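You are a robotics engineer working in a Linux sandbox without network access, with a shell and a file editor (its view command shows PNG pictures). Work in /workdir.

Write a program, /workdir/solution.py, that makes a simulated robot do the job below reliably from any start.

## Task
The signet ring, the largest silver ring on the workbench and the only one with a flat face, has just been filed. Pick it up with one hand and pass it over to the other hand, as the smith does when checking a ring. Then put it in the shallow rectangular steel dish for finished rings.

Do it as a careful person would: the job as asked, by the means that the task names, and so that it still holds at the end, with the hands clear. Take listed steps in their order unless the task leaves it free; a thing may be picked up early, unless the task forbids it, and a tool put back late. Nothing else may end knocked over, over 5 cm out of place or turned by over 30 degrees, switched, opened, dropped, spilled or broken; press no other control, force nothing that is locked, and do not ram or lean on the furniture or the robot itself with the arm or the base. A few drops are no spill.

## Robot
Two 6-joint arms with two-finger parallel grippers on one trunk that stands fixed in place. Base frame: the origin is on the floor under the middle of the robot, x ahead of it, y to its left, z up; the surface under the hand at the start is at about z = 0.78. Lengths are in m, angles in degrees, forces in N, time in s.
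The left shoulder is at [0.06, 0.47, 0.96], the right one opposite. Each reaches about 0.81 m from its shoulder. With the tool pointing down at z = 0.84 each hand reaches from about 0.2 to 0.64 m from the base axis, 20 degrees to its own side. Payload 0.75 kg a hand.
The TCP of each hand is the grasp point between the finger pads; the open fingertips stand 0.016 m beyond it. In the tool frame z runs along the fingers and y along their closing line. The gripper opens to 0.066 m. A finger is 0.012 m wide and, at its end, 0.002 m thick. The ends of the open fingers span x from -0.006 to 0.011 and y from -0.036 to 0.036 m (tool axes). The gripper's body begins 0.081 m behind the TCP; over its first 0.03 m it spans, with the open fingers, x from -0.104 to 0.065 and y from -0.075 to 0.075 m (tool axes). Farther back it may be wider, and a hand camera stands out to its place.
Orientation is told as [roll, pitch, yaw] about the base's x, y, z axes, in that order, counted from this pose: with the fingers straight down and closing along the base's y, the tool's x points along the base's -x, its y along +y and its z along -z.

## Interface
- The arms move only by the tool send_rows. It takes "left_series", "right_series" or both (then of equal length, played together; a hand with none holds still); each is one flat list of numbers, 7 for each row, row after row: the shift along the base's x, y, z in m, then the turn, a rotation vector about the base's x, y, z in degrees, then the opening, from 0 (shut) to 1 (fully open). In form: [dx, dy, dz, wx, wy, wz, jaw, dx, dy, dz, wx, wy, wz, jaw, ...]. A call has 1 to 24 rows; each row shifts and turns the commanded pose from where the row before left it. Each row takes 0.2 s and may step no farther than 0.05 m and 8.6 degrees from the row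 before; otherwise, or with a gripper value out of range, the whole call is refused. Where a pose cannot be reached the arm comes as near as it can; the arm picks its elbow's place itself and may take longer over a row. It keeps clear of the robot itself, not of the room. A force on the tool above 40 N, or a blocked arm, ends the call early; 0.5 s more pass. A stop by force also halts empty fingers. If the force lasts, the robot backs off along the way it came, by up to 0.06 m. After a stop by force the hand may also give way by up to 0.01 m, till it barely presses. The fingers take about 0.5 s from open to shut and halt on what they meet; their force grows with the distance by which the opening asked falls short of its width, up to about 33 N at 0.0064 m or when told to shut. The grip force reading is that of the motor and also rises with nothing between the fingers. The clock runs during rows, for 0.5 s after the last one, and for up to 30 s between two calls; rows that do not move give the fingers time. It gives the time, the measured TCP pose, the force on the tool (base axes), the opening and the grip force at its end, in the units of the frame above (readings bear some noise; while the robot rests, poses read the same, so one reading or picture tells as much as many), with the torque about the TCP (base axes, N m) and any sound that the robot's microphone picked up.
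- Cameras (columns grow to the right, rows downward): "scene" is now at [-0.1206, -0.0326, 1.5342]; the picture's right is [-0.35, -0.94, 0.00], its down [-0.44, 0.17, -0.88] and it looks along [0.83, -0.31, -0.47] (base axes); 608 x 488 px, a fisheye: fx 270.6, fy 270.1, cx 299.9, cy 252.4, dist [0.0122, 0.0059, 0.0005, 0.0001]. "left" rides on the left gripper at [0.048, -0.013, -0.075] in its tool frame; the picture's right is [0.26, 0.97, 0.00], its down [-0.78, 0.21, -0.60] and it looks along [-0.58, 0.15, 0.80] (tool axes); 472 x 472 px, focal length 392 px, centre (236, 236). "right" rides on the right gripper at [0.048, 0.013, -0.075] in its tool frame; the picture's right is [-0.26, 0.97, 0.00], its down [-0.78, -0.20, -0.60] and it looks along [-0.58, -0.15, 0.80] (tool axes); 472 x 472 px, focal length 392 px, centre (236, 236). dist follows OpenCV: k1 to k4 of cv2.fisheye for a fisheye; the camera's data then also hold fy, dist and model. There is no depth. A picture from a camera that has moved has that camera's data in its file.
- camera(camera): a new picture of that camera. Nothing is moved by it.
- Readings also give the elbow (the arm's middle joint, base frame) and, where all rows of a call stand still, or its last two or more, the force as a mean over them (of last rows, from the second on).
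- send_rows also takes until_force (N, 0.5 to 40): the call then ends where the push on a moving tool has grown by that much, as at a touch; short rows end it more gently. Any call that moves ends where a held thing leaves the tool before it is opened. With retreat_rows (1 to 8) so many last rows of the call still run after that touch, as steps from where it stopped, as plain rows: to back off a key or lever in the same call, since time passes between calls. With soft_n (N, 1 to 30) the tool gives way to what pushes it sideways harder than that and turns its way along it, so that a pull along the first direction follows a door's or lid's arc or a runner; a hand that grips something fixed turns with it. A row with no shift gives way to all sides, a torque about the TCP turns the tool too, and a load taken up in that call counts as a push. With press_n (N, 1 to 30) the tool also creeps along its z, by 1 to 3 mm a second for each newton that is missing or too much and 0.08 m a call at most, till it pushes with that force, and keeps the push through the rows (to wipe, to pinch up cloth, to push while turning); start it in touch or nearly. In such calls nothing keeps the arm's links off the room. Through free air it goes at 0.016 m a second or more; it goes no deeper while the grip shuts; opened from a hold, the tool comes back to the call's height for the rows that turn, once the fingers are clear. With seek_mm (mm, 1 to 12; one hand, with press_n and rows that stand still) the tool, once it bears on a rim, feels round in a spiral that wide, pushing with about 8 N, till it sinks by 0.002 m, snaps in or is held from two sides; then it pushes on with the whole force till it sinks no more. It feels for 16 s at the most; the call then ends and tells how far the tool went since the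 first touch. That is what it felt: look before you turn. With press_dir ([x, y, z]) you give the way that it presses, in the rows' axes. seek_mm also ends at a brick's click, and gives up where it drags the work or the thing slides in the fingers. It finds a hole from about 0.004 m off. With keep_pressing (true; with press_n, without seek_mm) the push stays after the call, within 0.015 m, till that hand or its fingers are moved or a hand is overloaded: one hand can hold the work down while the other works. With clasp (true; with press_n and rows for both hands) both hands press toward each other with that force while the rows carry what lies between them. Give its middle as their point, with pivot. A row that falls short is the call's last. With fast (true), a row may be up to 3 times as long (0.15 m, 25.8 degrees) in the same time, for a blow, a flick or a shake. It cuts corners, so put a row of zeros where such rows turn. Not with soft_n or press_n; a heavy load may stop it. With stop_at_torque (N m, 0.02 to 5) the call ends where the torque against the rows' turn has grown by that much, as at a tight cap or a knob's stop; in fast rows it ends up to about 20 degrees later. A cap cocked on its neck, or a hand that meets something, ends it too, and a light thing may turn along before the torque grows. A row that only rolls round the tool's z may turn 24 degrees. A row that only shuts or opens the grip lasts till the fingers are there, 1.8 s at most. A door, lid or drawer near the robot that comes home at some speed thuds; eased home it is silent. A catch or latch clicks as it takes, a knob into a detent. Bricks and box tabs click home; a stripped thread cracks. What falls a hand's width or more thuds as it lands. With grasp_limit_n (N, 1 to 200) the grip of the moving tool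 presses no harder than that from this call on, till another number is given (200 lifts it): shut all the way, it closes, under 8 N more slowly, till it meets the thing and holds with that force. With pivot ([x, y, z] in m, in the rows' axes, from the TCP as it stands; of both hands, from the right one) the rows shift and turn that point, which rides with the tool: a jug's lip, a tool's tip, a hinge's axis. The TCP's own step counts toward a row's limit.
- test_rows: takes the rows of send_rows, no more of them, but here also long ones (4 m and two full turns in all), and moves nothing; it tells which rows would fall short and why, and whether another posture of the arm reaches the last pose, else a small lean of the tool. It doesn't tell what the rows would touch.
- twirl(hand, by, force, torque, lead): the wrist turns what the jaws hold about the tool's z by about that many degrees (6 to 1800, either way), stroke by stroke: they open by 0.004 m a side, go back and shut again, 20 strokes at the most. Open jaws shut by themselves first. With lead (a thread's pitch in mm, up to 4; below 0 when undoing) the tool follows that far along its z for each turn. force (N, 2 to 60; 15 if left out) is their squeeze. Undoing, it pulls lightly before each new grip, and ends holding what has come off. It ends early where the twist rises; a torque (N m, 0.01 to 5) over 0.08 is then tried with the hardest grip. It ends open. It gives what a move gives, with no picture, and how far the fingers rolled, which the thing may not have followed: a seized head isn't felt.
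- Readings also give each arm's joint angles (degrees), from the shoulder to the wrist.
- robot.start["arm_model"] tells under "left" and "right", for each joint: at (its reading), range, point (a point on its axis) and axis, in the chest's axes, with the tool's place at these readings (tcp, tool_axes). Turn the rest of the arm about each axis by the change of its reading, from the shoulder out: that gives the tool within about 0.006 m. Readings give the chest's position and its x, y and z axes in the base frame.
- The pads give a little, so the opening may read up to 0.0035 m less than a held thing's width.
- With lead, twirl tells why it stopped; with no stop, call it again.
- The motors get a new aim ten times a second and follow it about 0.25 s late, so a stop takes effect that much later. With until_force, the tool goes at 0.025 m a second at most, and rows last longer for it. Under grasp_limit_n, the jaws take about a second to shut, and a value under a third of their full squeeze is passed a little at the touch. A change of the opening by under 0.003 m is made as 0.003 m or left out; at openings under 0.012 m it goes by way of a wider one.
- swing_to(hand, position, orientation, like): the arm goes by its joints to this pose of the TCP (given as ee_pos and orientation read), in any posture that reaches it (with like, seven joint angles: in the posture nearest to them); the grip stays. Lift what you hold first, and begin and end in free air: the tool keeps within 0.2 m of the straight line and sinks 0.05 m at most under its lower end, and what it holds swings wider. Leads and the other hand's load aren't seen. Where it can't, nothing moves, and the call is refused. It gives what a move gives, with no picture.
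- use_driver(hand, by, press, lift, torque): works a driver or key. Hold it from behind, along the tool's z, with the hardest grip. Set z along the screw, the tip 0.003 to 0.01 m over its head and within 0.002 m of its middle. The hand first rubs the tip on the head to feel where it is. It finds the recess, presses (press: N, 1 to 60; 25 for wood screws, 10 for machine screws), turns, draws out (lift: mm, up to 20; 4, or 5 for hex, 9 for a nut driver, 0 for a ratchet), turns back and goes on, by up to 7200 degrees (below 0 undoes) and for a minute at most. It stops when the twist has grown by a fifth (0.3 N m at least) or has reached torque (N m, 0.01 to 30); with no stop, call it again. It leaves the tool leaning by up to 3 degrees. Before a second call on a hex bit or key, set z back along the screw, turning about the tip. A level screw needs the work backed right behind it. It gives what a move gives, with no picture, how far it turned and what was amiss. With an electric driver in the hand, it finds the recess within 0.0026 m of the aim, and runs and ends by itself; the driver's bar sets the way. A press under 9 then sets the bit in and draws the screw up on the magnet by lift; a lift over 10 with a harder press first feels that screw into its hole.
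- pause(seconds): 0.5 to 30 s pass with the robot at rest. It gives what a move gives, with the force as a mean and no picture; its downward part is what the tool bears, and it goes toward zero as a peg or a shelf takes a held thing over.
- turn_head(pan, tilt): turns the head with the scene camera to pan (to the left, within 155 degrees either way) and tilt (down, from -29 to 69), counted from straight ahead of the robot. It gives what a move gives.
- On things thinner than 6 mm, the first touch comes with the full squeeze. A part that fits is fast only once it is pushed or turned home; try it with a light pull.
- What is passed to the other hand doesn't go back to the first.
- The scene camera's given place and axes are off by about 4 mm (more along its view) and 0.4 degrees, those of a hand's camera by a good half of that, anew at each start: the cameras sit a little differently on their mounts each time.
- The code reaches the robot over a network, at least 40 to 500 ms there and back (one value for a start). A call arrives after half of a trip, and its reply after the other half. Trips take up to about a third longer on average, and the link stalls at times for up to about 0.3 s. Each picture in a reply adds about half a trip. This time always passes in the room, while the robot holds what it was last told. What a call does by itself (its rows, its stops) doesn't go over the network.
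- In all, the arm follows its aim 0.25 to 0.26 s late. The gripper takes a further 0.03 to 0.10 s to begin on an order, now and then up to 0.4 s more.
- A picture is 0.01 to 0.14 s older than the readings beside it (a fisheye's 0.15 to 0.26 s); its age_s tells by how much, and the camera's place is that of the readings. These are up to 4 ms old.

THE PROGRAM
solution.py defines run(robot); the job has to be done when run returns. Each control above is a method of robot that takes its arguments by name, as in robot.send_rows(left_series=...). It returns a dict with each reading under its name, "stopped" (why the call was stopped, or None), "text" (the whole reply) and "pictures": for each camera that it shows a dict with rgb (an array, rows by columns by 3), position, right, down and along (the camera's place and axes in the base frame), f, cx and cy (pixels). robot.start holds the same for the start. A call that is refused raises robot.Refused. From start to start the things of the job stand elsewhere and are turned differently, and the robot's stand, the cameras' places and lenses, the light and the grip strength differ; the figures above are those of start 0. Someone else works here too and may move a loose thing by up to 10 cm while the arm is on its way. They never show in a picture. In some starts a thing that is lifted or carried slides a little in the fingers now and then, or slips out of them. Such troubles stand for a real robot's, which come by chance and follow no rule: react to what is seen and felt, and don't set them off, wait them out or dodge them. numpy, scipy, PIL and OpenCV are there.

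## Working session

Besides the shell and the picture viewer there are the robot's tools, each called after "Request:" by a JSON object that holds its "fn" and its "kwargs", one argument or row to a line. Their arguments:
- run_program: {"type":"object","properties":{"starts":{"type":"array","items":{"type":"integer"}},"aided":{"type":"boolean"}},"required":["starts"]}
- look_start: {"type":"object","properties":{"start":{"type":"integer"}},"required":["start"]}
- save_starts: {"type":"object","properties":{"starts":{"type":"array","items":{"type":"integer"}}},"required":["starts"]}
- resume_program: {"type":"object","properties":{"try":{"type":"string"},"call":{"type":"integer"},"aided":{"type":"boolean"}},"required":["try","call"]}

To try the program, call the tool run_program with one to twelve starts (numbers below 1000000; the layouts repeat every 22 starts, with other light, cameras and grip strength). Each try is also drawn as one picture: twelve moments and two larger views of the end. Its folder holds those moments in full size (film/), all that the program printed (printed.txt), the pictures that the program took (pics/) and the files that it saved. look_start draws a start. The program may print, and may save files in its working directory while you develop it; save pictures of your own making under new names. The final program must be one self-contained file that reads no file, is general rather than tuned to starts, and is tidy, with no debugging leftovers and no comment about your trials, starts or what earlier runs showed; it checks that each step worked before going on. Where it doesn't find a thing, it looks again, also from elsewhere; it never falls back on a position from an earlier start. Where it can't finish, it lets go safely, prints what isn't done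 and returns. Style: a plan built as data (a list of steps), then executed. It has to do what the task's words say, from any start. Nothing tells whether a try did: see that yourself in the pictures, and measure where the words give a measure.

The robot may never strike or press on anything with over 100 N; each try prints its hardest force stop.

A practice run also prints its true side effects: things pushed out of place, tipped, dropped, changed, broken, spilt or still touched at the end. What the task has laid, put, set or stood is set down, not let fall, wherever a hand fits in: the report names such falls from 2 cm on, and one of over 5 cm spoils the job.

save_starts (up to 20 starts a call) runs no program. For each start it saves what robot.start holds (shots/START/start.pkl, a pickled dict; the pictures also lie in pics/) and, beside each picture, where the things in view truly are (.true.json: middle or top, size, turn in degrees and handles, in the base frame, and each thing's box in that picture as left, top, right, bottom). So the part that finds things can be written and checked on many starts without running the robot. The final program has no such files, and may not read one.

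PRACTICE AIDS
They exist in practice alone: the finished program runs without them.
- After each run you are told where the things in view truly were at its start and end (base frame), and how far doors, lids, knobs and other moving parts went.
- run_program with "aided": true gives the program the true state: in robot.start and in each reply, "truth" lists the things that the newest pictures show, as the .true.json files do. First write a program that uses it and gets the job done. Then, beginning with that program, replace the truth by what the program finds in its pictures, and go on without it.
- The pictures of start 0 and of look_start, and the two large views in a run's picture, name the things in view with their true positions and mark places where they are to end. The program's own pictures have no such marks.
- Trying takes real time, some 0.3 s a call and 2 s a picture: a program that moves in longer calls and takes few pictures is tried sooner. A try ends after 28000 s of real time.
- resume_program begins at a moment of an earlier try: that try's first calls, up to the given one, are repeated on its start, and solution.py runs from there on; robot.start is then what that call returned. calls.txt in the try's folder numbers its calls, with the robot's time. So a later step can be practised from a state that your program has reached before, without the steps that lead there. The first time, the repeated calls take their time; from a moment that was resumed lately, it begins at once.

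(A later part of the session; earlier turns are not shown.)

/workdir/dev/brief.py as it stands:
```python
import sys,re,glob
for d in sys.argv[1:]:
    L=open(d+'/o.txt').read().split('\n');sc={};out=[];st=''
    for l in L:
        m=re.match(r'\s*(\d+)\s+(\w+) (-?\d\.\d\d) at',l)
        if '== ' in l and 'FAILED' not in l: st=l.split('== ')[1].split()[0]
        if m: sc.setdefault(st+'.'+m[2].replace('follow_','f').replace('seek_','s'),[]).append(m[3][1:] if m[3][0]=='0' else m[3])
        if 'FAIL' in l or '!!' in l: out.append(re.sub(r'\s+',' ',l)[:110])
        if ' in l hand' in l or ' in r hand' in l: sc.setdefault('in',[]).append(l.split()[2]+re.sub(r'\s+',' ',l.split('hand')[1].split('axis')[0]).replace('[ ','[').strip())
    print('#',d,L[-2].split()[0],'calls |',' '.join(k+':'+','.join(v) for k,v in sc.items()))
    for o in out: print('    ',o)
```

Request:
{"fn": "run_program", "kwargs": {
  "starts": [10,11,12,13,14,15,16,17,18,19,20,21],
  "aided": true
}}

```text
start 10: the program ran to its end; ended at 123 s after 79 calls; force stops 0; side effects: none; picture: runs/014_start10/film.png
truly, at the start (base frame, m): steel dish middle [0.606, -0.109, 0.789], turned 173.0 degrees
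truly, at the end (base frame, m): polished signet ring middle [0.608, -0.11, 0.79], turned -148.0 degrees; steel dish middle [0.606, -0.109, 0.789], turned 173.0 degrees; white rinse bowl middle [0.625, 0.455, 0.805], turned 90.0 degrees; polishing mop middle [0.73, -0.533, 0.888], turned to -0.0 degrees (shut 0.0, open 360.0); scale middle [0.725, 0.31, 0.789], turned 90.0 degrees; bath lid middle [0.781, 0.54, 0.908], turned to -0.0 degrees (shut 0.0, open 105.0); pink plastic bowl middle [0.745, -0.235, 0.8], turned 90.0 degrees; ultrasonic bath middle [0.78, 0.54, 0.842], turned 90.0 degrees; fine emery stick middle [0.796, -0.45, 0.783], turned 91.0 degrees; bench polisher middle [0.73, -0.67, 0.859], turned 90.0 degrees
truly, parts that move: bath lid turns from 0 (shut) to 105 (open) degrees: -0 at the start, -0 to -0 on the way, -0 at the end; scale tare button slides from 0 (shut) to 2 (open) mm: -0 at the start, -0 to -0 on the way, -0 at the end; polishing mop turns from 0 (shut) to 360 (open) degrees: -0 at the start, -0 to -0 on the way, -0 at the end; flat-nose pliers handle turns from 0 (shut) to 28 (open) degrees: 0 at the start, 0 to 0 on the way, 0 at the end
Could not pick up the ring; going back to 'pick up the ring'.
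The ring has been passed over and lies in the dish.

start 11: the program ran to its end; ended at 118 s after 80 calls; force stops 0; side effects: finished signet is still touched; picture: runs/014_start11/film.png
truly, at the start (base frame, m): steel dish middle [0.664, -0.094, 0.789], turned 156.0 degrees; pink plastic bowl middle [0.745, -0.235, 0.8], turned 90.0 degrees; borax cake middle [0.745, -0.235, 0.794], turned 90.0 degrees
truly, at the end (base frame, m): polished signet ring middle [0.622, -0.123, 0.836], turned 30.0 degrees; steel dish middle [0.664, -0.094, 0.789], turned 156.0 degrees; pink plastic bowl middle [0.745, -0.235, 0.8], turned 90.0 degrees; square needle file middle [0.761, 0.004, 0.783], turned 88.0 degrees; round needle file middle [0.783, -0.004, 0.783], turned 91.0 degrees; flat needle file middle [0.805, -0.012, 0.783], turned 94.0 degrees; white rinse bowl middle [0.625, 0.455, 0.805], turned 90.0 degrees; flat-nose pliers handle middle [0.9, -0.033, 0.783], turned to 0.0 degrees (shut 0.0, open 28.0); flat-nose pliers middle [0.9, -0.022, 0.784], turned -171.0 degrees; paintbrush middle [0.893, -0.212, 0.784], turned 33.0 degrees; red bottle cap middle [0.93, -0.105, 0.786], turned 90.0 degrees; ornate band ring middle [0.933, -0.233, 0.786], turned 90.0 degrees; round-nose pliers handle middle [0.786, 0.161, 0.783], turned to 0.0 degrees (shut 0.0, open 28.0); crucible shard middle [0.948, -0.064, 0.782], turned 90.0 degrees; ornate band ring middle [0.933, -0.264, 0.787], turned 90.0 degrees; round-nose pliers middle [0.779, 0.173, 0.784], turned -174.0 degrees
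truly, parts that move: scale tare button slides from 0 (shut) to 2 (open) mm: -0 at the start, -0 to -0 on the way, -0 at the end; bath lid turns from 0 (shut) to 105 (open) degrees: -0 at the start, -0 to -0 on the way, -0 at the end; polishing mop turns from 0 (shut) to 360 (open) degrees: -0 at the start, -0 to -0 on the way, -0 at the end; flat-nose pliers handle turns from 0 (shut) to 28 (open) degrees: 0 at the start, 0 to 0 on the way, 0 at the end; round-nose pliers handle turns from 0 (shut) to 28 (open) degrees: 0 at the start, 0 to 0 on the way, 0 at the end
Could not pick up the ring; going back to 'pick up the ring'.
Could not set it in the dish; going back to 'have it in the second hand'.
Could not set it in the dish; going back to 'have it in the second hand'.
Not done: set it in the dish, see it lie in the dish, withdraw

start 12: the program ran to its end; ended at 104 s after 58 calls; force stops 0; side effects: none; picture: runs/014_start12/film.png
truly, at the start (base frame, m): polished signet ring middle [0.521, 0.066, 0.786], turned 19.0 degrees; steel dish middle [0.611, -0.202, 0.789], turned -118.0 degrees; ultrasonic bath plug middle [0.63, 0.638, 0.885], turned 0.0 degrees; ultrasonic bath cord middle [0.657, 0.57, 0.796]; white rinse bowl middle [0.625, 0.405, 0.805], turned 90.0 degrees
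truly, at the end (base frame, m): polished signet ring middle [0.611, -0.204, 0.79], turned 42.0 degrees; steel dish middle [0.611, -0.202, 0.789], turned -118.0 degrees; white rinse bowl middle [0.625, 0.405, 0.805], turned 90.0 degrees; polishing mop middle [0.73, -0.583, 0.888], turned to -0.0 degrees (shut 0.0, open 360.0); scale middle [0.725, 0.26, 0.789], turned 90.0 degrees; bath lid middle [0.781, 0.49, 0.908], turned to -0.0 degrees (shut 0.0, open 105.0); pink plastic bowl middle [0.745, -0.285, 0.8], turned 90.0 degrees; borax cake middle [0.745, -0.285, 0.794], turned 90.0 degrees; ultrasonic bath middle [0.78, 0.49, 0.842], turned 90.0 degrees; fine emery stick middle [0.796, -0.5, 0.783], turned 91.0 degrees
truly, parts that move: bath lid turns from 0 (shut) to 105 (open) degrees: -0 at the start, -0 to -0 on the way, -0 at the end; scale tare button slides from 0 (shut) to 2 (open) mm: -0 at the start, -0 to -0 on the way, -0 at the end; polishing mop turns from 0 (shut) to 360 (open) degrees: -0 at the start, -0 to -0 on the way, -0 at the end; flat-nose pliers handle turns from 0 (shut) to 28 (open) degrees: 0 at the start, 0 to 0 on the way, 0 at the end; round-nose pliers handle turns from 0 (shut) to 28 (open) degrees: 0 at the start, 0 to 0 on the way, 0 at the end; tweezers arm turns from 0 (shut) to 4 (open) degrees: 0 at the start, 0 to 0 on the way, 0 at the end
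The ring has been passed over and lies in the dish.

start 13: the program ran to its end; ended at 115 s after 71 calls; force stops 0; side effects: none; picture: runs/014_start13/film.png
truly, at the start (base frame, m): polished signet ring middle [0.661, 0.117, 0.786], turned 3.0 degrees; steel dish middle [0.596, -0.012, 0.789], turned -113.0 degrees
truly, at the end (base frame, m): polished signet ring middle [0.595, -0.011, 0.79], turned 128.0 degrees; steel dish middle [0.596, -0.012, 0.789], turned -113.0 degrees; white rinse bowl middle [0.625, 0.505, 0.805], turned 90.0 degrees; polishing mop middle [0.73, -0.483, 0.888], turned to -0.0 degrees (shut 0.0, open 360.0); scale middle [0.725, 0.36, 0.789], turned 90.0 degrees; bench polisher middle [0.73, -0.62, 0.859], turned 90.0 degrees; bath lid middle [0.781, 0.59, 0.908], turned to -0.0 degrees (shut 0.0, open 105.0); fine emery stick middle [0.796, -0.4, 0.783], turned 91.0 degrees; pink plastic bowl middle [0.745, -0.185, 0.8], turned 90.0 degrees; borax cake middle [0.745, -0.185, 0.794], turned 90.0 degrees; ultrasonic bath middle [0.78, 0.59, 0.842], turned 90.0 degrees
truly, parts that move: bath lid turns from 0 (shut) to 105 (open) degrees: -0 at the start, -0 to -0 on the way, -0 at the end; scale tare button slides from 0 (shut) to 2 (open) mm: -0 at the start, -0 to -0 on the way, -0 at the end; polishing mop turns from 0 (shut) to 360 (open) degrees: -0 at the start, -0 to -0 on the way, -0 at the end; round-nose pliers handle turns from 0 (shut) to 28 (open) degrees: 0 at the start, 0 to 0 on the way, 0 at the end; flat-nose pliers handle turns from 0 (shut) to 28 (open) degrees: 0 at the start, 0 to 0 on the way, 0 at the end; tweezers arm turns from 0 (shut) to 4 (open) degrees: 0 at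 the start, 0 to 0 on the way, 0 at the end
Could not pick up the ring; going back to 'pick up the ring'.
The ring has been passed over and lies in the dish.

start 14: the program ran to its end; ended at 90 s after 55 calls; force stops 0; side effects: none; picture: runs/014_start14/film.png
truly, at the start (base frame, m): polished signet ring middle [0.577, 0.125, 0.786], turned -147.0 degrees; steel dish middle [0.599, -0.07, 0.789], turned -5.0 degrees
truly, at the end (base frame, m): polished signet ring middle [0.598, -0.071, 0.79], turned -128.0 degrees; steel dish middle [0.599, -0.07, 0.789], turned -5.0 degrees; white rinse bowl middle [0.625, 0.555, 0.805], turned 90.0 degrees; polishing mop middle [0.73, -0.433, 0.888], turned to -0.0 degrees (shut 0.0, open 360.0); scale middle [0.725, 0.41, 0.789], turned 90.0 degrees; bench polisher middle [0.73, -0.57, 0.859], turned 90.0 degrees; fine emery stick middle [0.796, -0.35, 0.783], turned 91.0 degrees; bench polisher cord middle [0.657, -0.724, 0.796]; bench polisher plug middle [0.63, -0.788, 0.885], turned -180.0 degrees
truly, parts that move: scale tare button slides from 0 (shut) to 2 (open) mm: -0 at the start, -0 to -0 on the way, -0 at the end; round-nose pliers handle turns from 0 (shut) to 28 (open) degrees: 0 at the start, 0 to 0 on the way, 0 at the end; polishing mop turns from 0 (shut) to 360 (open) degrees: -0 at the start, -0 to -0 on the way, -0 at the end; flat-nose pliers handle turns from 0 (shut) to 28 (open) degrees: 0 at the start, 0 to 0 on the way, 0 at the end; tweezers arm turns from 0 (shut) to 4 (open) degrees: 0 at the start, 0 to 0 on the way, 0 at the end
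The ring has been passed over and lies in the dish.

start 15: the program ran to its end; ended at 139 s after 87 calls; force stops 0; side effects: none; picture: runs/014_start15/film.png
truly, at the start (base frame, m): polished signet ring middle [0.544, 0.012, 0.786], turned -28.0 degrees; steel dish middle [0.596, -0.137, 0.789], turned 96.0 degrees
truly, at the end (base frame, m): polished signet ring middle [0.597, -0.134, 0.79], turned 124.0 degrees; steel dish middle [0.596, -0.137, 0.789], turned 97.0 degrees; white rinse bowl middle [0.625, 0.455, 0.805], turned 90.0 degrees; polishing mop middle [0.73, -0.533, 0.888], turned to -0.0 degrees (shut 0.0, open 360.0); scale middle [0.725, 0.31, 0.789], turned 90.0 degrees; bath lid middle [0.781, 0.54, 0.908], turned to -0.0 degrees (shut 0.0, open 105.0); pink plastic bowl middle [0.745, -0.235, 0.8], turned 90.0 degrees; borax cake middle [0.745, -0.235, 0.794], turned 90.0 degrees; ultrasonic bath middle [0.78, 0.54, 0.842], turned 90.0 degrees; fine emery stick middle [0.796, -0.45, 0.783], turned 91.0 degrees; bench polisher middle [0.73, -0.67, 0.859], turned 90.0 degrees
truly, parts that move: bath lid turns from 0 (shut) to 105 (open) degrees: -0 at the start, -0 to -0 on the way, -0 at the end; scale tare button slides from 0 (shut) to 2 (open) mm: -0 at the start, -0 to -0 on the way, -0 at the end; polishing mop turns from 0 (shut) to 360 (open) degrees: -0 at the start, -0 to -0 on the way, -0 at the end; flat-nose pliers handle turns from 0 (shut) to 28 (open) degrees: 0 at the start, 0 to 0 on the way, 0 at the end; tweezers arm turns from 0 (shut) to 4 (open) degrees: 0 at the start, 0 to 0 on the way, 0 at the end
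Could not pick up the ring; going back to 'pick up the ring'.
The ring has been passed over and lies in the dish.

start 16: the program ran to its end; ended at 54 s after 32 calls; force stops 0; side effects: none; picture: runs/014_start16/film.png
truly, at the start (base frame, m): steel dish middle [0.613, -0.117, 0.789], turned -77.0 degrees; ultrasonic bath plug middle [0.63, 0.788, 0.885], turned 0.0 degrees; ultrasonic bath cord middle [0.656, 0.721, 0.796]; white rinse bowl middle [0.625, 0.555, 0.805], turned 90.0 degrees; pink plastic bowl middle [0.745, -0.135, 0.8], turned 90.0 degrees; borax cake middle [0.745, -0.135, 0.794], turned 90.0 degrees; polishing mop middle [0.73, -0.433, 0.888], turned to -0.0 degrees (shut 0.0, open 360.0)
truly, at the end (base frame, m): polished signet ring middle [0.679, 0.117, 0.786], turned -155.0 degrees; steel dish middle [0.613, -0.117, 0.789], turned -77.0 degrees; square needle file middle [0.761, 0.104, 0.783], turned 88.0 degrees; round needle file middle [0.783, 0.096, 0.783], turned 91.0 degrees; flat needle file middle [0.805, 0.088, 0.783], turned 94.0 degrees; scale middle [0.725, 0.41, 0.789], turned 90.0 degrees; flat-nose pliers middle [0.9, 0.079, 0.784], turned -171.0 degrees; polishing mop middle [0.73, -0.433, 0.888], turned to -0.0 degrees (shut 0.0, open 360.0); flat-nose pliers handle middle [0.9, 0.068, 0.783], turned to 0.0 degrees (shut 0.0, open 28.0); pink plastic bowl middle [0.745, -0.135, 0.8], turned 90.0 degrees; borax cake middle [0.745, -0.135, 0.794], turned 90.0 degrees; steel bench block middle [0.885, 0.38, 0.79], turned 98.0 degrees; white rinse bowl middle [0.625, 0.555, 0.805], turned 90.0 degrees; bench polisher middle [0.73, -0.57, 0.859], turned 90.0 degrees; tweezers arm middle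 [0.954, 0.101, 0.784], turned to 0.0 degrees (shut 0.0, open 4.0); steel tweezers middle [0.945, 0.097, 0.784], turned 180.0 degrees
truly, parts that move: polishing mop turns from 0 (shut) to 360 (open) degrees: -0 at the start, -0 to -0 on the way, -0 at the end; scale tare button slides from 0 (shut) to 2 (open) mm: -0 at the start, -0 to -0 on the way, -0 at the end; round-nose pliers handle turns from 0 (shut) to 28 (open) degrees: 0 at the start, 0 to 0 on the way, 0 at the end; flat-nose pliers handle turns from 0 (shut) to 28 (open) degrees: 0 at the start, 0 to 0 on the way, 0 at the end; tweezers arm turns from 0 (shut) to 4 (open) degrees: 0 at the start, 0 to 0 on the way, 0 at the end
Could not pick up the ring; going back to 'pick up the ring'.
Could not pick up the ring; going back to 'pick up the ring'.
Could not pick up the ring; going back to 'pick up the ring'.
Not done: pick up the ring, hold the ring out, take it with the other hand, let go with the first hand, have it in the second hand, set it in the dish, see it lie in the dish, withdraw

start 17: the program ran to its end; ended at 123 s after 70 calls; force stops 0; side effects: none; picture: runs/014_start17/film.png
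truly, at the start (base frame, m): polished signet ring middle [0.666, 0.154, 0.786], turned -145.0 degrees; steel dish middle [0.59, -0.028, 0.789], turned 96.0 degrees
truly, at the end (base frame, m): polished signet ring middle [0.594, -0.024, 0.79], turned -126.0 degrees; steel dish middle [0.59, -0.028, 0.789], turned 96.0 degrees; polishing mop middle [0.73, -0.333, 0.888], turned to -0.0 degrees (shut 0.0, open 360.0); bench polisher middle [0.73, -0.47, 0.859], turned 90.0 degrees; bench polisher plug middle [0.63, -0.688, 0.885], turned -180.0 degrees; bench polisher cord middle [0.657, -0.624, 0.796]; scale middle [0.725, 0.51, 0.789], turned 90.0 degrees
truly, parts that move: round-nose pliers handle turns from 0 (shut) to 28 (open) degrees: 0 at the start, 0 to 0 on the way, 0 at the end; polishing mop turns from 0 (shut) to 360 (open) degrees: -0 at the start, -0 to -0 on the way, -0 at the end; flat-nose pliers handle turns from 0 (shut) to 28 (open) degrees: 0 at the start, 0 to 0 on the way, 0 at the end; tweezers arm turns from 0 (shut) to 4 (open) degrees: 0 at the start, 0 to 0 on the way, 0 at the end
Could not pick up the ring; going back to 'pick up the ring'.
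The ring has been passed over and lies in the dish.

start 18: the program ran to its end; ended at 81 s after 60 calls; force stops 0; side effects: none; picture: runs/014_start18/film.png
truly, at the start (base frame, m): steel dish middle [0.596, -0.083, 0.789], turned 35.0 degrees; ultrasonic bath plug middle [0.63, 0.788, 0.885], turned 0.0 degrees; ultrasonic bath cord middle [0.657, 0.72, 0.796]; white rinse bowl middle [0.625, 0.555, 0.805], turned 90.0 degrees
truly, at the end (base frame, m): steel dish middle [0.596, -0.083, 0.789], turned 35.0 degrees; polishing mop middle [0.73, -0.433, 0.888], turned to -0.0 degrees (shut 0.0, open 360.0); bench polisher middle [0.73, -0.57, 0.859], turned 90.0 degrees; fine emery stick middle [0.796, -0.35, 0.783], turned 91.0 degrees
truly, parts that move: round-nose pliers handle turns from 0 (shut) to 28 (open) degrees: 0 at the start, 0 to 0 on the way, 0 at the end; scale tare button slides from 0 (shut) to 2 (open) mm: -0 at the start, -0 to -0 on the way, -0 at the end; polishing mop turns from 0 (shut) to 360 (open) degrees: -0 at the start, -0 to -0 on the way, -0 at the end; flat-nose pliers handle turns from 0 (shut) to 28 (open) degrees: 0 at the start, 0 to 0 on the way, 0 at the end; tweezers arm turns from 0 (shut) to 4 (open) degrees: 0 at the start, 0 to 0 on the way, 0 at the end
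Could not pick up the ring; going back to 'pick up the ring'.
Could not pick up the ring; going back to 'pick up the ring'.
Could not pick up the ring; going back to 'pick up the ring'.
Not done: pick up the ring, hold the ring out, take it with the other hand, let go with the first hand, have it in the second hand, set it in the dish, see it lie in the dish, withdraw

start 19: the program ran to its end; ended at 142 s after 71 calls; force stops 0; side effects: none; picture: runs/014_start19/film.png
truly, at the start (base frame, m): polished signet ring middle [0.548, -0.001, 0.786], turned 72.0 degrees; steel dish middle [0.625, -0.088, 0.789], turned -2.0 degrees
truly, at the end (base frame, m): polished signet ring middle [0.628, -0.087, 0.79], turned -18.0 degrees; steel dish middle [0.625, -0.088, 0.789], turned -2.0 degrees; white rinse bowl middle [0.625, 0.505, 0.805], turned 90.0 degrees; polishing mop middle [0.73, -0.483, 0.888], turned to -0.0 degrees (shut 0.0, open 360.0); scale middle [0.725, 0.36, 0.789], turned 90.0 degrees; bench polisher middle [0.73, -0.62, 0.859], turned 90.0 degrees; bath lid middle [0.781, 0.59, 0.908], turned to -0.0 degrees (shut 0.0, open 105.0); fine emery stick middle [0.796, -0.4, 0.783], turned 91.0 degrees; pink plastic bowl middle [0.745, -0.185, 0.8], turned 90.0 degrees; borax cake middle [0.745, -0.185, 0.794], turned 90.0 degrees; ultrasonic bath middle [0.78, 0.59, 0.842], turned 90.0 degrees
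truly, parts that move: bath lid turns from 0 (shut) to 105 (open) degrees: -0 at the start, -0 to -0 on the way, -0 at the end; scale tare button slides from 0 (shut) to 2 (open) mm: -0 at the start, -0 to -0 on the way, -0 at the end; polishing mop turns from 0 (shut) to 360 (open) degrees: -0 at the start, -0 to -0 on the way, -0 at the end; flat-nose pliers handle turns from 0 (shut) to 28 (open) degrees: 0 at the start, 0 to 0 on the way, 0 at the end; round-nose pliers handle turns from 0 (shut) to 28 (open) degrees: 0 at the start, 0 to 0 on the way, 0 at the end
Could not pick up the ring; going back to 'pick up the ring'.
The ring has been passed over and lies in the dish.

start 20: the program ran to its end; ended at 94 s after 64 calls; force stops 0; side effects: none; picture: runs/014_start20/film.png
truly, at the start (base frame, m): polished signet ring middle [0.511, -0.01, 0.786], turned -52.0 degrees; steel dish middle [0.647, -0.109, 0.789], turned 91.0 degrees
truly, at the end (base frame, m): polished signet ring middle [0.649, -0.108, 0.79], turned 126.0 degrees; steel dish middle [0.647, -0.109, 0.789], turned 90.0 degrees; white rinse bowl middle [0.625, 0.405, 0.805], turned 90.0 degrees; polishing mop middle [0.73, -0.583, 0.888], turned to -0.0 degrees (shut 0.0, open 360.0); bath lid middle [0.781, 0.49, 0.908], turned to -0.0 degrees (shut 0.0, open 105.0); scale middle [0.725, 0.26, 0.789], turned 90.0 degrees; pink plastic bowl middle [0.745, -0.285, 0.8], turned 90.0 degrees; borax cake middle [0.745, -0.285, 0.794], turned 90.0 degrees; ultrasonic bath middle [0.78, 0.49, 0.842], turned 90.0 degrees; fine emery stick middle [0.796, -0.5, 0.783], turned 91.0 degrees
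truly, parts that move: bath lid turns from 0 (shut) to 105 (open) degrees: -0 at the start, -0 to -0 on the way, -0 at the end; polishing mop turns from 0 (shut) to 360 (open) degrees: -0 at the start, -0 to -0 on the way, -0 at the end; flat-nose pliers handle turns from 0 (shut) to 28 (open) degrees: 0 at the start, 0 to 0 on the way, 0 at the end; scale tare button slides from 0 (shut) to 2 (open) mm: -0 at the start, -0 to -0 on the way, -0 at the end; round-nose pliers handle turns from 0 (shut) to 28 (open) degrees: 0 at the start, 0 to 0 on the way, 0 at the end; tweezers arm turns from 0 (shut) to 4 (open) degrees: 0 at the start, 0 to 0 on the way, 0 at the end
The ring has been passed over and lies in the dish.

start 21: the program ran to its end; ended at 175 s after 118 calls; force stops 0; side effects: none; picture: runs/014_start21/film.png
truly, at the start (base frame, m): polished signet ring middle [0.523, 0.044, 0.786], turned 30.0 degrees; steel dish middle [0.67, -0.091, 0.789], turned -156.0 degrees
truly, at the end (base frame, m): polished signet ring middle [0.675, -0.091, 0.79], turned 32.0 degrees; steel dish middle [0.671, -0.09, 0.789], turned -156.0 degrees; white rinse bowl middle [0.625, 0.455, 0.805], turned 90.0 degrees; polishing mop middle [0.73, -0.533, 0.888], turned to -0.0 degrees (shut 0.0, open 360.0); scale middle [0.725, 0.31, 0.789], turned 90.0 degrees; bath lid middle [0.781, 0.54, 0.908], turned to -0.0 degrees (shut 0.0, open 105.0); pink plastic bowl middle [0.745, -0.235, 0.8], turned 90.0 degrees; bench polisher middle [0.73, -0.67, 0.859], turned 90.0 degrees; borax cake middle [0.745, -0.235, 0.794], turned 90.0 degrees; ultrasonic bath middle [0.78, 0.54, 0.842], turned 90.0 degrees; fine emery stick middle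 [0.796, -0.45, 0.783], turned 91.0 degrees
truly, parts that move: bath lid turns from 0 (shut) to 105 (open) degrees: -0 at the start, -0 to -0 on the way, -0 at the end; scale tare button slides from 0 (shut) to 2 (open) mm: -0 at the start, -0 to -0 on the way, -0 at the end; polishing mop turns from 0 (shut) to 360 (open) degrees: -0 at the start, -0 to -0 on the way, -0 at the end; flat-nose pliers handle turns from 0 (shut) to 28 (open) degrees: 0 at the start, 0 to 0 on the way, 0 at the end; round-nose pliers handle turns from 0 (shut) to 28 (open) degrees: 0 at the start, 0 to 0 on the way, 0 at the end
Could not take it with the other hand; going back to 'pick up the ring'.
The ring has been passed over and lies in the dish.
```

```bash
cd /workdir && python dev/brief.py runs/014_*; for s in 16 18; do echo "## $s"; grep -v calibrate runs/014_start$s/o.txt | cut -c1-150 | tail -n +8; done; echo "## 11"; tail -22 runs/014_start11/o.txt | cut -c1-150
```

```text
# runs/014_start10 79 calls | get.calibrate:.87,.92 find.sdish:.69 find.fdish:.73 pick.sring:.74,.87 pick.fring:.74,.04,.87,.76,.65,.68,.65 in:l[2.3 -0.2 -1.7],l[3.1 0.5 -2.3],l[2.8 0.5 -1.5],r[-1.4 0.5 -1.9],r[-0.8 0.3 0.9],r[-0.5 -0.3 -0.3],r[-0.5 -0.2 -0.3] hold.fring:.67 take.sheld_ring:.61 take.fring:.61,.64,.62,.53,.58 let.fring:.40 set.fring:.45,.43 set.sdish:.54 set.fdish:.57,.37,.36,.44,.37 see.fdish:.70 see.sring:.79 see.fring:.79
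      16 == FAILED pick up the ring
# runs/014_start11 80 calls | get.calibrate:.76,.80 find.sdish:.38 find.fdish:.38 pick.sring:.64,.72 pick.fring:.64,.61,.02,.72,.64,.55,.64,.35 in:l[1.2 -0.5 0.4],l[0.7 -0.5 0.1],l[-0.3 0. 2.5],r[0.2 -0.4 -4.3],r[-0.3 0.1 -4.2],r[1.9 0.2 -3.3],r[2. 0.2 -3.4] hold.fring:.38 take.sheld_ring:.64 take.fring:.64,.50,.48,.44 let.fring:.34 set.fring:.30,.29,.30 set.sdish:.33,.33,.34 set.fdish:.33,.26,.24,.33,.25,.23,.34,.24
      18 == FAILED pick up the ring
      66 == FAILED set it in the dish
      74 == FAILED set it in the dish
      80 == FAILED set it in the dish
# runs/014_start12 58 calls | get.calibrate:.61,.89 find.sdish:.68 find.fdish:.69 pick.sring:.46 pick.fring:.46,.41,.36,.36,.39,.29 in:l[1.8 -0.6 0.1],l[-0.2 -1.5 1.7],r[-1. 1.4 -2.8],r[-0.9 -0.5 -1.8],r[-2.5 -0.4 -0.3],r[-4.2 -0.3 1.3] hold.fring:.41 take.sheld_ring:.70 take.fring:.69,.62,.59,.54 let.fring:.41 set.fring:.43,.52 set.sdish:.57 set.fdish:.58,.41,.32 see.fdish:.66 see.sring:.67 see.fring:.66
# runs/014_start13 71 calls | get.calibrate:.83,.96 find.sdish:.52 find.fdish:.52 pick.sring:.75,.81 pick.fring:.75,.08,.81,.77,.67,.62,.61 in:l[-0.4 -0.5 -0.3],l[-0.2 -0.9 -0.8],l[-4. 0.1 0.7],r[-0.8 -0.9 -2.3],r[0.4 -1.2 -3. ],r[0.4 -1. -3. ],r[0.3 -1.1 -2.9] hold.fring:.58 take.sheld_ring:.60 take.fring:.60,.61,.58,.54 let.fring:.49 set.fring:.55,.56 set.sdish:.55 set.fdish:.55,.43,.36 see.fdish:.58 see.sring:.97 see.fring:.97
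      17 == FAILED pick up the ring
# runs/014_start14 55 calls | get.calibrate:.93,.71 find.sdish:.48 find.fdish:.48 pick.sring:.59 pick.fring:.59,.53,.65,.66,.45 in:l[2.8 -0. -0.1],l[1.9 1.5 0.1],l[0.4 1.7 2.3],r[-0.2 -0.6 -3.2],r[-1. 0.2 -2.4],r[-2.4 -0.1 0.4],r[-2.4 -0.1 0.4] hold.fring:.60 take.sheld_ring:.51 take.fring:.52,.49,.41,.36 let.fring:.34 set.fring:.38,.40 set.sdish:.43 set.fdish:.43,.33,.31 see.fdish:.50 see.sring:.67 see.fring:.67
# runs/014_start15 87 calls | get.calibrate:.81,.95 find.sdish:.97 find.fdish:.97 pick.sring:.73,.84 pick.fring:.74,.76,.81,.75,.66,.84,.84,.81,.75,.69,.52 in:l[1.6 0.2 -1.8],l[0.2 2.2 -1.5],l[-3.4 0.3 1.6],l[-3.7 0.4 2.4],r[-0.5 -0.3 -3.9],r[-0.3 -0.6 -3.6],r[-1.2 -0.6 -3. ],r[-1.1 -0.5 -3. ] hold.fring:.61 take.sheld_ring:.57 take.fring:.57,.56,.55,.51,.51,.50 let.fring:.41 set.fring:.72,.69 set.sdish:.84 set.fdish:.84,.66,.44 see.fdish:.91 see.sring:.59 see.fring:.60
      24 == FAILED pick up the ring
# runs/014_start16 32 calls | get.calibrate:.79,.77 find.sdish:.79 find.fdish:.80 pick.sring:.72,.67,.73,.71 pick.fring:.72,.71,.73,.71
      14 == FAILED pick up the ring
      20 == FAILED pick up the ring
      26 == FAILED pick up the ring
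      32 == FAILED pick up the ring
# runs/014_start17 70 calls | get.calibrate:.80,.93 find.sdish:.66 find.fdish:.66 pick.sring:.54,.41 pick.fring:.54,.04,.41,.49,.62,.64,.33 in:l[3.5 -0.3 -0. ],l[2.2 1.7 1. ],l[3.9 1.7 -0.8],r[-1.9 -1.1 -3.6],r[0.1 0.1 -3.5],r[2.5 0.4 -0.3],r[2.4 0.3 -0.1] hold.fring:.54 take.sheld_ring:.82 take.fring:.82,.79,.74,.59,.62 let.fring:.45 set.fring:.44,.50 set.sdish:.64 set.fdish:.64,.58,.45 see.fdish:.75 see.sring:.87 see.fring:.87
      16 == FAILED pick up the ring
# runs/014_start18 60 calls | get.calibrate:.77,.93 find.sdish:1.02 find.fdish:1.02 pick.sring:.46,.44,.06,.31,.07,.09 pick.fring:.46,.41,.37,.32,.29,.44,.40,.43,.35,.34,.31,.06,.40,.07,.09 in:l[-2.1 0.5 -1.3]
      25 == FAILED pick up the ring
      47 == FAILED pick up the ring
      54 == FAILED pick up the ring
      60 == FAILED pick up the ring
# runs/014_start19 71 calls | get.calibrate:.80,.94 find.sdish:.71 find.fdish:.70 pick.sring:.54,.47 pick.fring:.54,.11,.47,.50,.49,.51,.53,.30 in:l[2.4 1. -2.8],l[1.5 -1.4 -2. ],r[-0.1 1.8 -3.5],r[-0.6 1.9 -1.2],r[-0.5 2.1 -1.9],r[-0.4 2. -1.8] hold.fring:.45 take.sheld_ring:.68 take.fring:.68,.50,.53,.43 let.fring:.40 set.fring:.47,.40 set.sdish:.50 set.fdish:.50,.44,.29 see.fdish:.57 see.sring:.84 see.fring:.84
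      17 == FAILED pick up the ring
# runs/014_start20 64 calls | get.calibrate:.63,.82 find.sdish:.58 find.fdish:.58 pick.sring:.69 pick.fring:.69,.60,.52,.53,.50 in:l[1.2 0.8 -1.8],l[-2.6 0.2 2. ],l[-3.8 0.9 4.5],r[0.1 -0.2 -3.5],r[-0.2 -0.9 -3.9],r[-0.2 -0.6 -4.4],r[-0. -0.6 -4.5] hold.fring:.56 take.sheld_ring:.73 take.fring:.73,.69,.59,.50,.48 let.fring:.47 set.fring:.45,.53 set.sdish:.70 set.fdish:.70,.53,.38 see.fdish:.66 see.sring:.80 see.fring:.81
# runs/014_start21 118 calls | get.calibrate:.93,.98 find.sdish:.79 find.fdish:.79 pick.sring:.67 pick.fring:.67,.62,.57,.65,.69,.43 in:l[2.6 2.3 -2.8],l[4.1 -0.3 -3.4],l[3.9 -0.6 -3. ],l[3.9 -0.7 -2.8],r[1.5 1.1 -8.9],r[1.2 -0.2 -7.9],r[0.9 0.1 -7.4],r[0.9 0.1 -7.4] hold.fring:.48,.45 take.sheld_ring:.78,.76 take.fring:.78,.69,.65,.61,.62,.65,.59,.61,.60,.59,.58,.75,.71,.69,.62,.63,.63,.62,.60,.58,.62 let.fring:.39 set.fring:.39,.62 set.sdish:.75 set.fdish:.75,.49,.36 see.fdish:.73 see.sring:.82 see.fring:.82
      61 == FAILED take it with the other hand
## 16
  9    follow_dish 0.80 at [ 614.2 -119.4  795.3] moved [-0.1  0.   0.1] axis [ 1.3 -2.1 57.2] true [0.613, -0.117, 0.789] tilt 0
  9 == pick up the ring
 10    move r to [ 400. -400.  930.] err [ 1.3  0.8 11.1]  w 43.9
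 12    move l to [582.4 167.8 845.6] err [-0.7  3.  -8.2]  w 43.9
 13    move l to [582.4 167.8 845.6] err [ 0.2 -0.8 -1.3]  w 43.9
 14    seek_ring 0.72 at [715.8  99.6 770.9] moved [ 50.8 -20.4 -14.6] axis [-0.8 -4.9 57.1] true [0.679, 0.117, 0.786] tilt 1
 14    follow_ring 0.72 at [715.6  99.7 771. ] moved [-0.2  0.1  0.1] axis [-0.6 -4.9 57.1] true [0.679, 0.117, 0.786] tilt 1
 14 == FAILED pick up the ring
 14 == pick up the ring
 15    move l to [545.7 188.6 917.1] err [-0.3 -1.2  2.6]  w 43.9
 16    move l to [400. 400. 930.] err [ 0.4 -7.9  7.5]  w 43.9
 18    move l to [582.4 167.8 845.6] err [ -2.3   6.8 -12.1]  w 43.9
 19    move l to [582.4 167.8 845.6] err [-0.3 -0.6 -2.6]  w 43.9
 20    seek_ring 0.67 at [710.  102.6 773.8] moved [ 45.  -17.4 -11.7] axis [-0.2 -4.9 57.1] true [0.679, 0.117, 0.786] tilt 1
 20    follow_ring 0.71 at [720.8  97.9 768.8] moved [10.9 -4.7 -5. ] axis [-1.4 -5.4 57. ] true [0.679, 0.117, 0.786] tilt 1
 20 == FAILED pick up the ring
 20 == pick up the ring
 21    move l to [545.3 188.2 916.1] err [-0.3 -3.3  3.8]  w 43.9
 22    move l to [400. 400. 930.] err [ 0.6 -6.3  8.1]  w 43.9
 24    move l to [584.9 165.4 845.6] err [ -2.6   6.4 -13.7]  w 43.9
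 25    move l to [584.9 165.4 845.6] err [-0.6 -1.8 -1.7]  w 43.9
 26    seek_ring 0.73 at [719.6  98.5 768.5] moved [ 52.1 -19.  -17. ] axis [-2.1 -4.1 57.1] true [0.679, 0.117, 0.786] tilt 1
 26    follow_ring 0.73 at [719.6  98.6 768.5] moved [ 0.  0. -0.] axis [-2.1 -4.1 57.1] true [0.679, 0.117, 0.786] tilt 1
 26 == FAILED pick up the ring
 26 == pick up the ring
 27    move l to [547.8 185.3 916.7] err [ 0.5 -1.5  4.2]  w 43.9
 28    move l to [400. 400. 930.] err [-1.  -7.8  6.9]  w 43.9
 30    move l to [582.4 167.8 845.6] err [  0.    6.6 -13.3]  w 43.9
 31    move l to [582.4 167.8 845.6] err [ 1.6 -0.6 -0.1]  w 43.9
 32    seek_ring 0.71 at [717.3  98.6 770. ] moved [ 52.3 -21.4 -15.5] axis [-2.1 -3.8 57.1] true [0.679, 0.117, 0.786] tilt 1
 32    follow_ring 0.71 at [718.3  98.2 769.5] moved [ 1.  -0.4 -0.5] axis [-2.2 -4.2 57.1] true [0.679, 0.117, 0.786] tilt 1
 32 == FAILED pick up the ring
## 18
  9    follow_dish 1.02 at [600.  -82.1 800.1] moved [ 0.2  0.1 -0.2] axis [ 0.5 -3.9 57.2] true [0.596, -0.083, 0.789] tilt 0
  9 == pick up the ring
 10    move r to [ 400. -400.  930.] err [ 2.9 -1.3  8.8]  w 43.9
 12    move l to [589.5 169.6 845.6] err [ 0.  11.1 -9.7]  w 43.9
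 13    move l to [589.5 169.6 845.6] err [ 0.5 -0.6 -2.3]  w 43.9
 14    seek_ring 0.46 at [651.9 121.  787.3] moved [-20.6  -1.5   1.8] axis [ 5.1  1.7 57. ] true [0.654, 0.113, 0.786] tilt 1
 14    follow_ring 0.46 at [651.5 121.3 787.4] moved [-0.4  0.3  0.2] axis [ 5.3  1.3 57. ] true [0.654, 0.113, 0.786] tilt 1
 15    move l to [619.9 139.8 825.4] err [-3.6 -4.5 -0.9]  w 43.9
 16    move l to [619.9 139.8 825.4] err [ 0.5 -1.4  1. ]  w 43.9
 17    follow_ring 0.41 at [647.6 121.9 789.6] moved [-3.9  0.7  2.2] axis [ 5.8  0.7 57. ] true [0.654, 0.113, 0.786] tilt 1
 18    move l to [637.6 127.8 805.5] err [-1.2  0.5  0.9]  w 43.9
 19    follow_ring 0.37 at [650.  121.  787.4] moved [ 2.4 -0.9 -2.2] axis [ 5.5  0.5 57. ] true [0.654, 0.113, 0.786] tilt 1
 20    move l to [640.1 126.9 803.2] err [ 0.4  0.1 -0.4]  w 43.9
 21    follow_ring 0.32 at [650.7 119.4 787.1] moved [ 0.7 -1.7 -0.3] axis [ 4.8  1.2 57.1] true [0.654, 0.113, 0.786] tilt 1
 22    move l to [652.9 118.1 786.1] err [-1.4  0.9 -1.3]  w 43.9
 23    move l to [652.9 118.1 786.1] err [ 1.7  2.1 -0.3]  w 43.9
 24    move l to [652.9 118.1 786.1] err [-0.3 -0.6 -0.6]  w 43.9
 25    follow_ring 0.29 at [655.9 116.7 784.5] moved [ 5.2 -2.7 -2.6] axis [ 1.8  0.8 57.3] true [0.654, 0.113, 0.786] tilt 1
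 25 == FAILED pick up the ring
 25 == pick up the ring
 26    move l to [619.8 136.9 861.5] err [ 2.7 -2.2 -3.5]  w 43.9
 27    move l to [400. 400. 930.] err [-0.2 -3.  13.7]  w 43.9
 29    move l to [589.6 167.3 845.6] err [ -4.1  11.  -17.1]  w 43.9
 30    move l to [589.6 167.3 845.6] err [-0.6 -0.6 -0.8]  w 43.9
 31    seek_ring 0.44 at [653.1 119.8 786.3] moved [-19.4  -0.2   0.8] axis [ 5.   2.6 57. ] true [0.654, 0.113, 0.786] tilt 1
 31    follow_ring 0.44 at [650.6 121.5 787.8] moved [-2.5  1.7  1.4] axis [ 5.6  2.2 57. ] true [0.654, 0.113, 0.786] tilt 1
 32    move l to [619.1 140.1 825.7] err [-1.  -3.3  1.1]  w 43.9
 33    move l to [619.1 140.1 825.7] err [ 0.5  0.6 -0.8]  w 43.9
 34    follow_ring 0.40 at [644.7 123.4 791.2] moved [-5.9  1.9  3.5] axis [ 6.7  0.3 56.9] true [0.654, 0.113, 0.786] tilt 1
 35    move l to [613.2 142.  829.1] err [ 0.4  0.3 -3.5]  w 43.9
 36    move l to [613.2 142.  829.1] err [-0.2 -1.2 -0.8]  w 43.9
 37    follow_ring 0.43 at [646.5 122.2 790.1] moved [ 1.8 -1.2 -1.1] axis [ 6.   0.8 57. ] true [0.654, 0.113, 0.786] tilt 1
 38    move l to [636.6 128.1 805.9] err [-0.3 -2.2  3.6]  w 43.9
 39    move l to [636.6 128.1 805.9] err [-0.3  0.6 -0.8]  w 43.9
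 40    follow_ring 0.35 at [650.  120.1 787.3] moved [ 3.5 -2.1 -2.8] axis [ 4.8  1.5 57.1] true [0.654, 0.113, 0.786] tilt 1
 41    move l to [640.  126.  803.1] err [-0.7 -0.3 -0.4]  w 43.9
 42    follow_ring 0.34 at [648.4 120.8 788.5] moved [-1.6  0.7  1.2] axis [ 4.4  1.  57.1] true [0.654, 0.113, 0.786] tilt 1
 43    move l to [650.6 119.5 787.5] err [ 0.7 -0.2  1.9]  w 43.9
 44    move l to [650.6 119.5 787.5] err [ 0.6  0.4 -0.4]  w 43.9
 45    follow_ring 0.31 at [650.6 119.5 786.6] moved [ 2.3 -1.3 -1.9] axis [ 3.8  1.1 57.2] true [0.654, 0.113, 0.786] tilt 1
 46    grip l 0.000 -> 0.0
 46    in l hand [-2.1  0.5 -1.3] axis [-38.7   3.3 -42.1]
 47    grip l 0.044 -> 43.6
 47 == FAILED pick up the ring
 47 == pick up the ring
 48    move l to [617.4 141.2 859.9] err [-0.9  0.1 -7. ]  w 43.6
 49    move l to [400. 400. 930.] err [ 0.6 -2.7 12.7]  w 43.6
 51    move l to [381.9 201.8 874.6] err [ 0.1  1.  -5.4]  w 43.6
 52    seek_ring 0.06 at [485.7 171.  805.3] moved [50.7 13.5 19.8] axis [-8.1 -3.7 56.6] true [0.763, 0.077, 0.786] tilt 1
 52    follow_ring 0.06 at [485.7 170.8 805.3] moved [-0.1 -0.2 -0. ] axis [-8.8 -4.3 56.4] true [0.763, 0.077, 0.786] tilt 1
 53    move l to [567.4 181.3 861.3] err [-2.2  3.2 -6.1]  w 43.6
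 54    seek_ring 0.31 at [700.8  96.  804.1] moved [ 60.8 -44.   18.6] axis [-7.3 -3.6 56.7] true [0.763, 0.077, 0.786] tilt 1
 54    follow_ring 0.40 at [757.7  64.8 780.6] moved [ 56.9 -31.2 -23.5] axis [-4.3  3.8 57. ] true [0.763, 0.077, 0.786] tilt 1
 54 == FAILED pick up the ring
 54 == pick up the ring
 55    move l to [400. 400. 930.] err [ 3.5 -2.7  9. ]  w 43.6
 57    move l to [381.9 201.8 874.6] err [-0.7  1.5 -7.5]  w 43.6
 58    seek_ring 0.07 at [501.1 174.  793.3] moved [66.1 16.5  7.8] axis [-5.3 -0.5 57.1] true [0.763, 0.077, 0.786] tilt 1
 58    follow_ring 0.07 at [501.2 173.9 793.1] moved [ 0.2 -0.1 -0.1] axis [-5.3 -0.4 57.1] true [0.763, 0.077, 0.786] tilt 1
 59    move l to [358.2 113.1 874.6] err [-0.6 -2.   0.2]  w 43.6
 60    seek_ring 0.09 at [443.9  35.3 818.5] moved [ 41.4 -24.7  33. ] axis [ 5.6 -2.8 57. ] true [0.763, 0.077, 0.786] tilt 1
 60    follow_ring 0.09 at [442.2  37.  820. ] moved [-1.7  1.6  1.4] axis [ 6.1 -5.3 56.7] true [0.763, 0.077, 0.786] tilt 1
 60 == FAILED pick up the ring
## 11
 66 == set it in the dish
 67    move r to [ 567.  -151.1  868. ] err [3.  2.5 2. ]  w 21.7
 68    follow_ring 0.29 at [ 566.5 -150.9  870.5] moved [-0.4 -0.3  0.1] axis [ 25.2  14.2 -49.5] true [0.571, -0.154, 0.869] tilt 151
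 69    seek_dish 0.33 at [662.6 -89.  800.2] moved [0.4 2.2 0.4] axis [-1.2 -0.3 57.3] true [0.664, -0.094, 0.789] tilt 0
 69    follow_dish 0.33 at [662.6 -89.  800.2] moved [0. 0. 0.] axis [-1.3 -0.4 57.3] true [0.664, -0.094, 0.789] tilt 0
 70    move r to [ 620.6 -115.8  840.9] err [-1.5 -2.7 -0.5]  w 21.7
 71    follow_dish 0.25 at [661.2 -88.1 800. ] moved [-1.4  0.9 -0.2] axis [-0.8 -0.4 57.3] true [0.664, -0.094, 0.789] tilt 0
 72    move r to [649.4 -95.8 821.1] err [ 1.4 -2.6 -1. ]  w 21.7
 73    move r to [649.4 -95.8 821.1] err [-0.7  0.9  0. ]  w 21.7
 74    follow_dish 0.23 at [661.7 -89.6 800.1] moved [ 0.5 -1.5  0.1] axis [-0.5 -0.3 57.3] true [0.664, -0.094, 0.789] tilt 0
 74 == FAILED set it in the dish
 74 == have it in the second hand
 74 == set it in the dish
 75    move r to [ 567.  -151.1  868. ] err [-1.   3.6  4. ]  w 21.7
 76    follow_ring 0.30 at [ 562.6 -149.7  872.5] moved [-0.2 -0.1 -0. ] axis [ 24.8  14.9 -49.5] true [0.567, -0.153, 0.871] tilt 151
 76    in r hand [ 2.   0.2 -3.4] axis [19.1 -1.1 54. ]
 77    seek_dish 0.34 at [662.8 -89.7 799.8] moved [ 0.6  1.5 -0. ] axis [-0.7  0.1 57.3] true [0.664, -0.094, 0.789] tilt 0
 77    follow_dish 0.34 at [662.8 -89.7 799.7] moved [-0. -0. -0.] axis [-0.7  0.  57.3] true [0.664, -0.094, 0.789] tilt 0
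 78    move r to [ 620.9 -116.4  840.5] err [ 2.8 -3.3 -3. ]  w 21.7
 79    move r to [ 620.9 -116.4  840.5] err [ 0.1 -0.1 -3.3]  w 21.7
 80    follow_dish 0.24 at [661.4 -88.8 800.1] moved [-1.4  0.9  0.3] axis [-0.9 -0.1 57.3] true [0.664, -0.094, 0.789] tilt 0
 80 == FAILED set it in the dish
```

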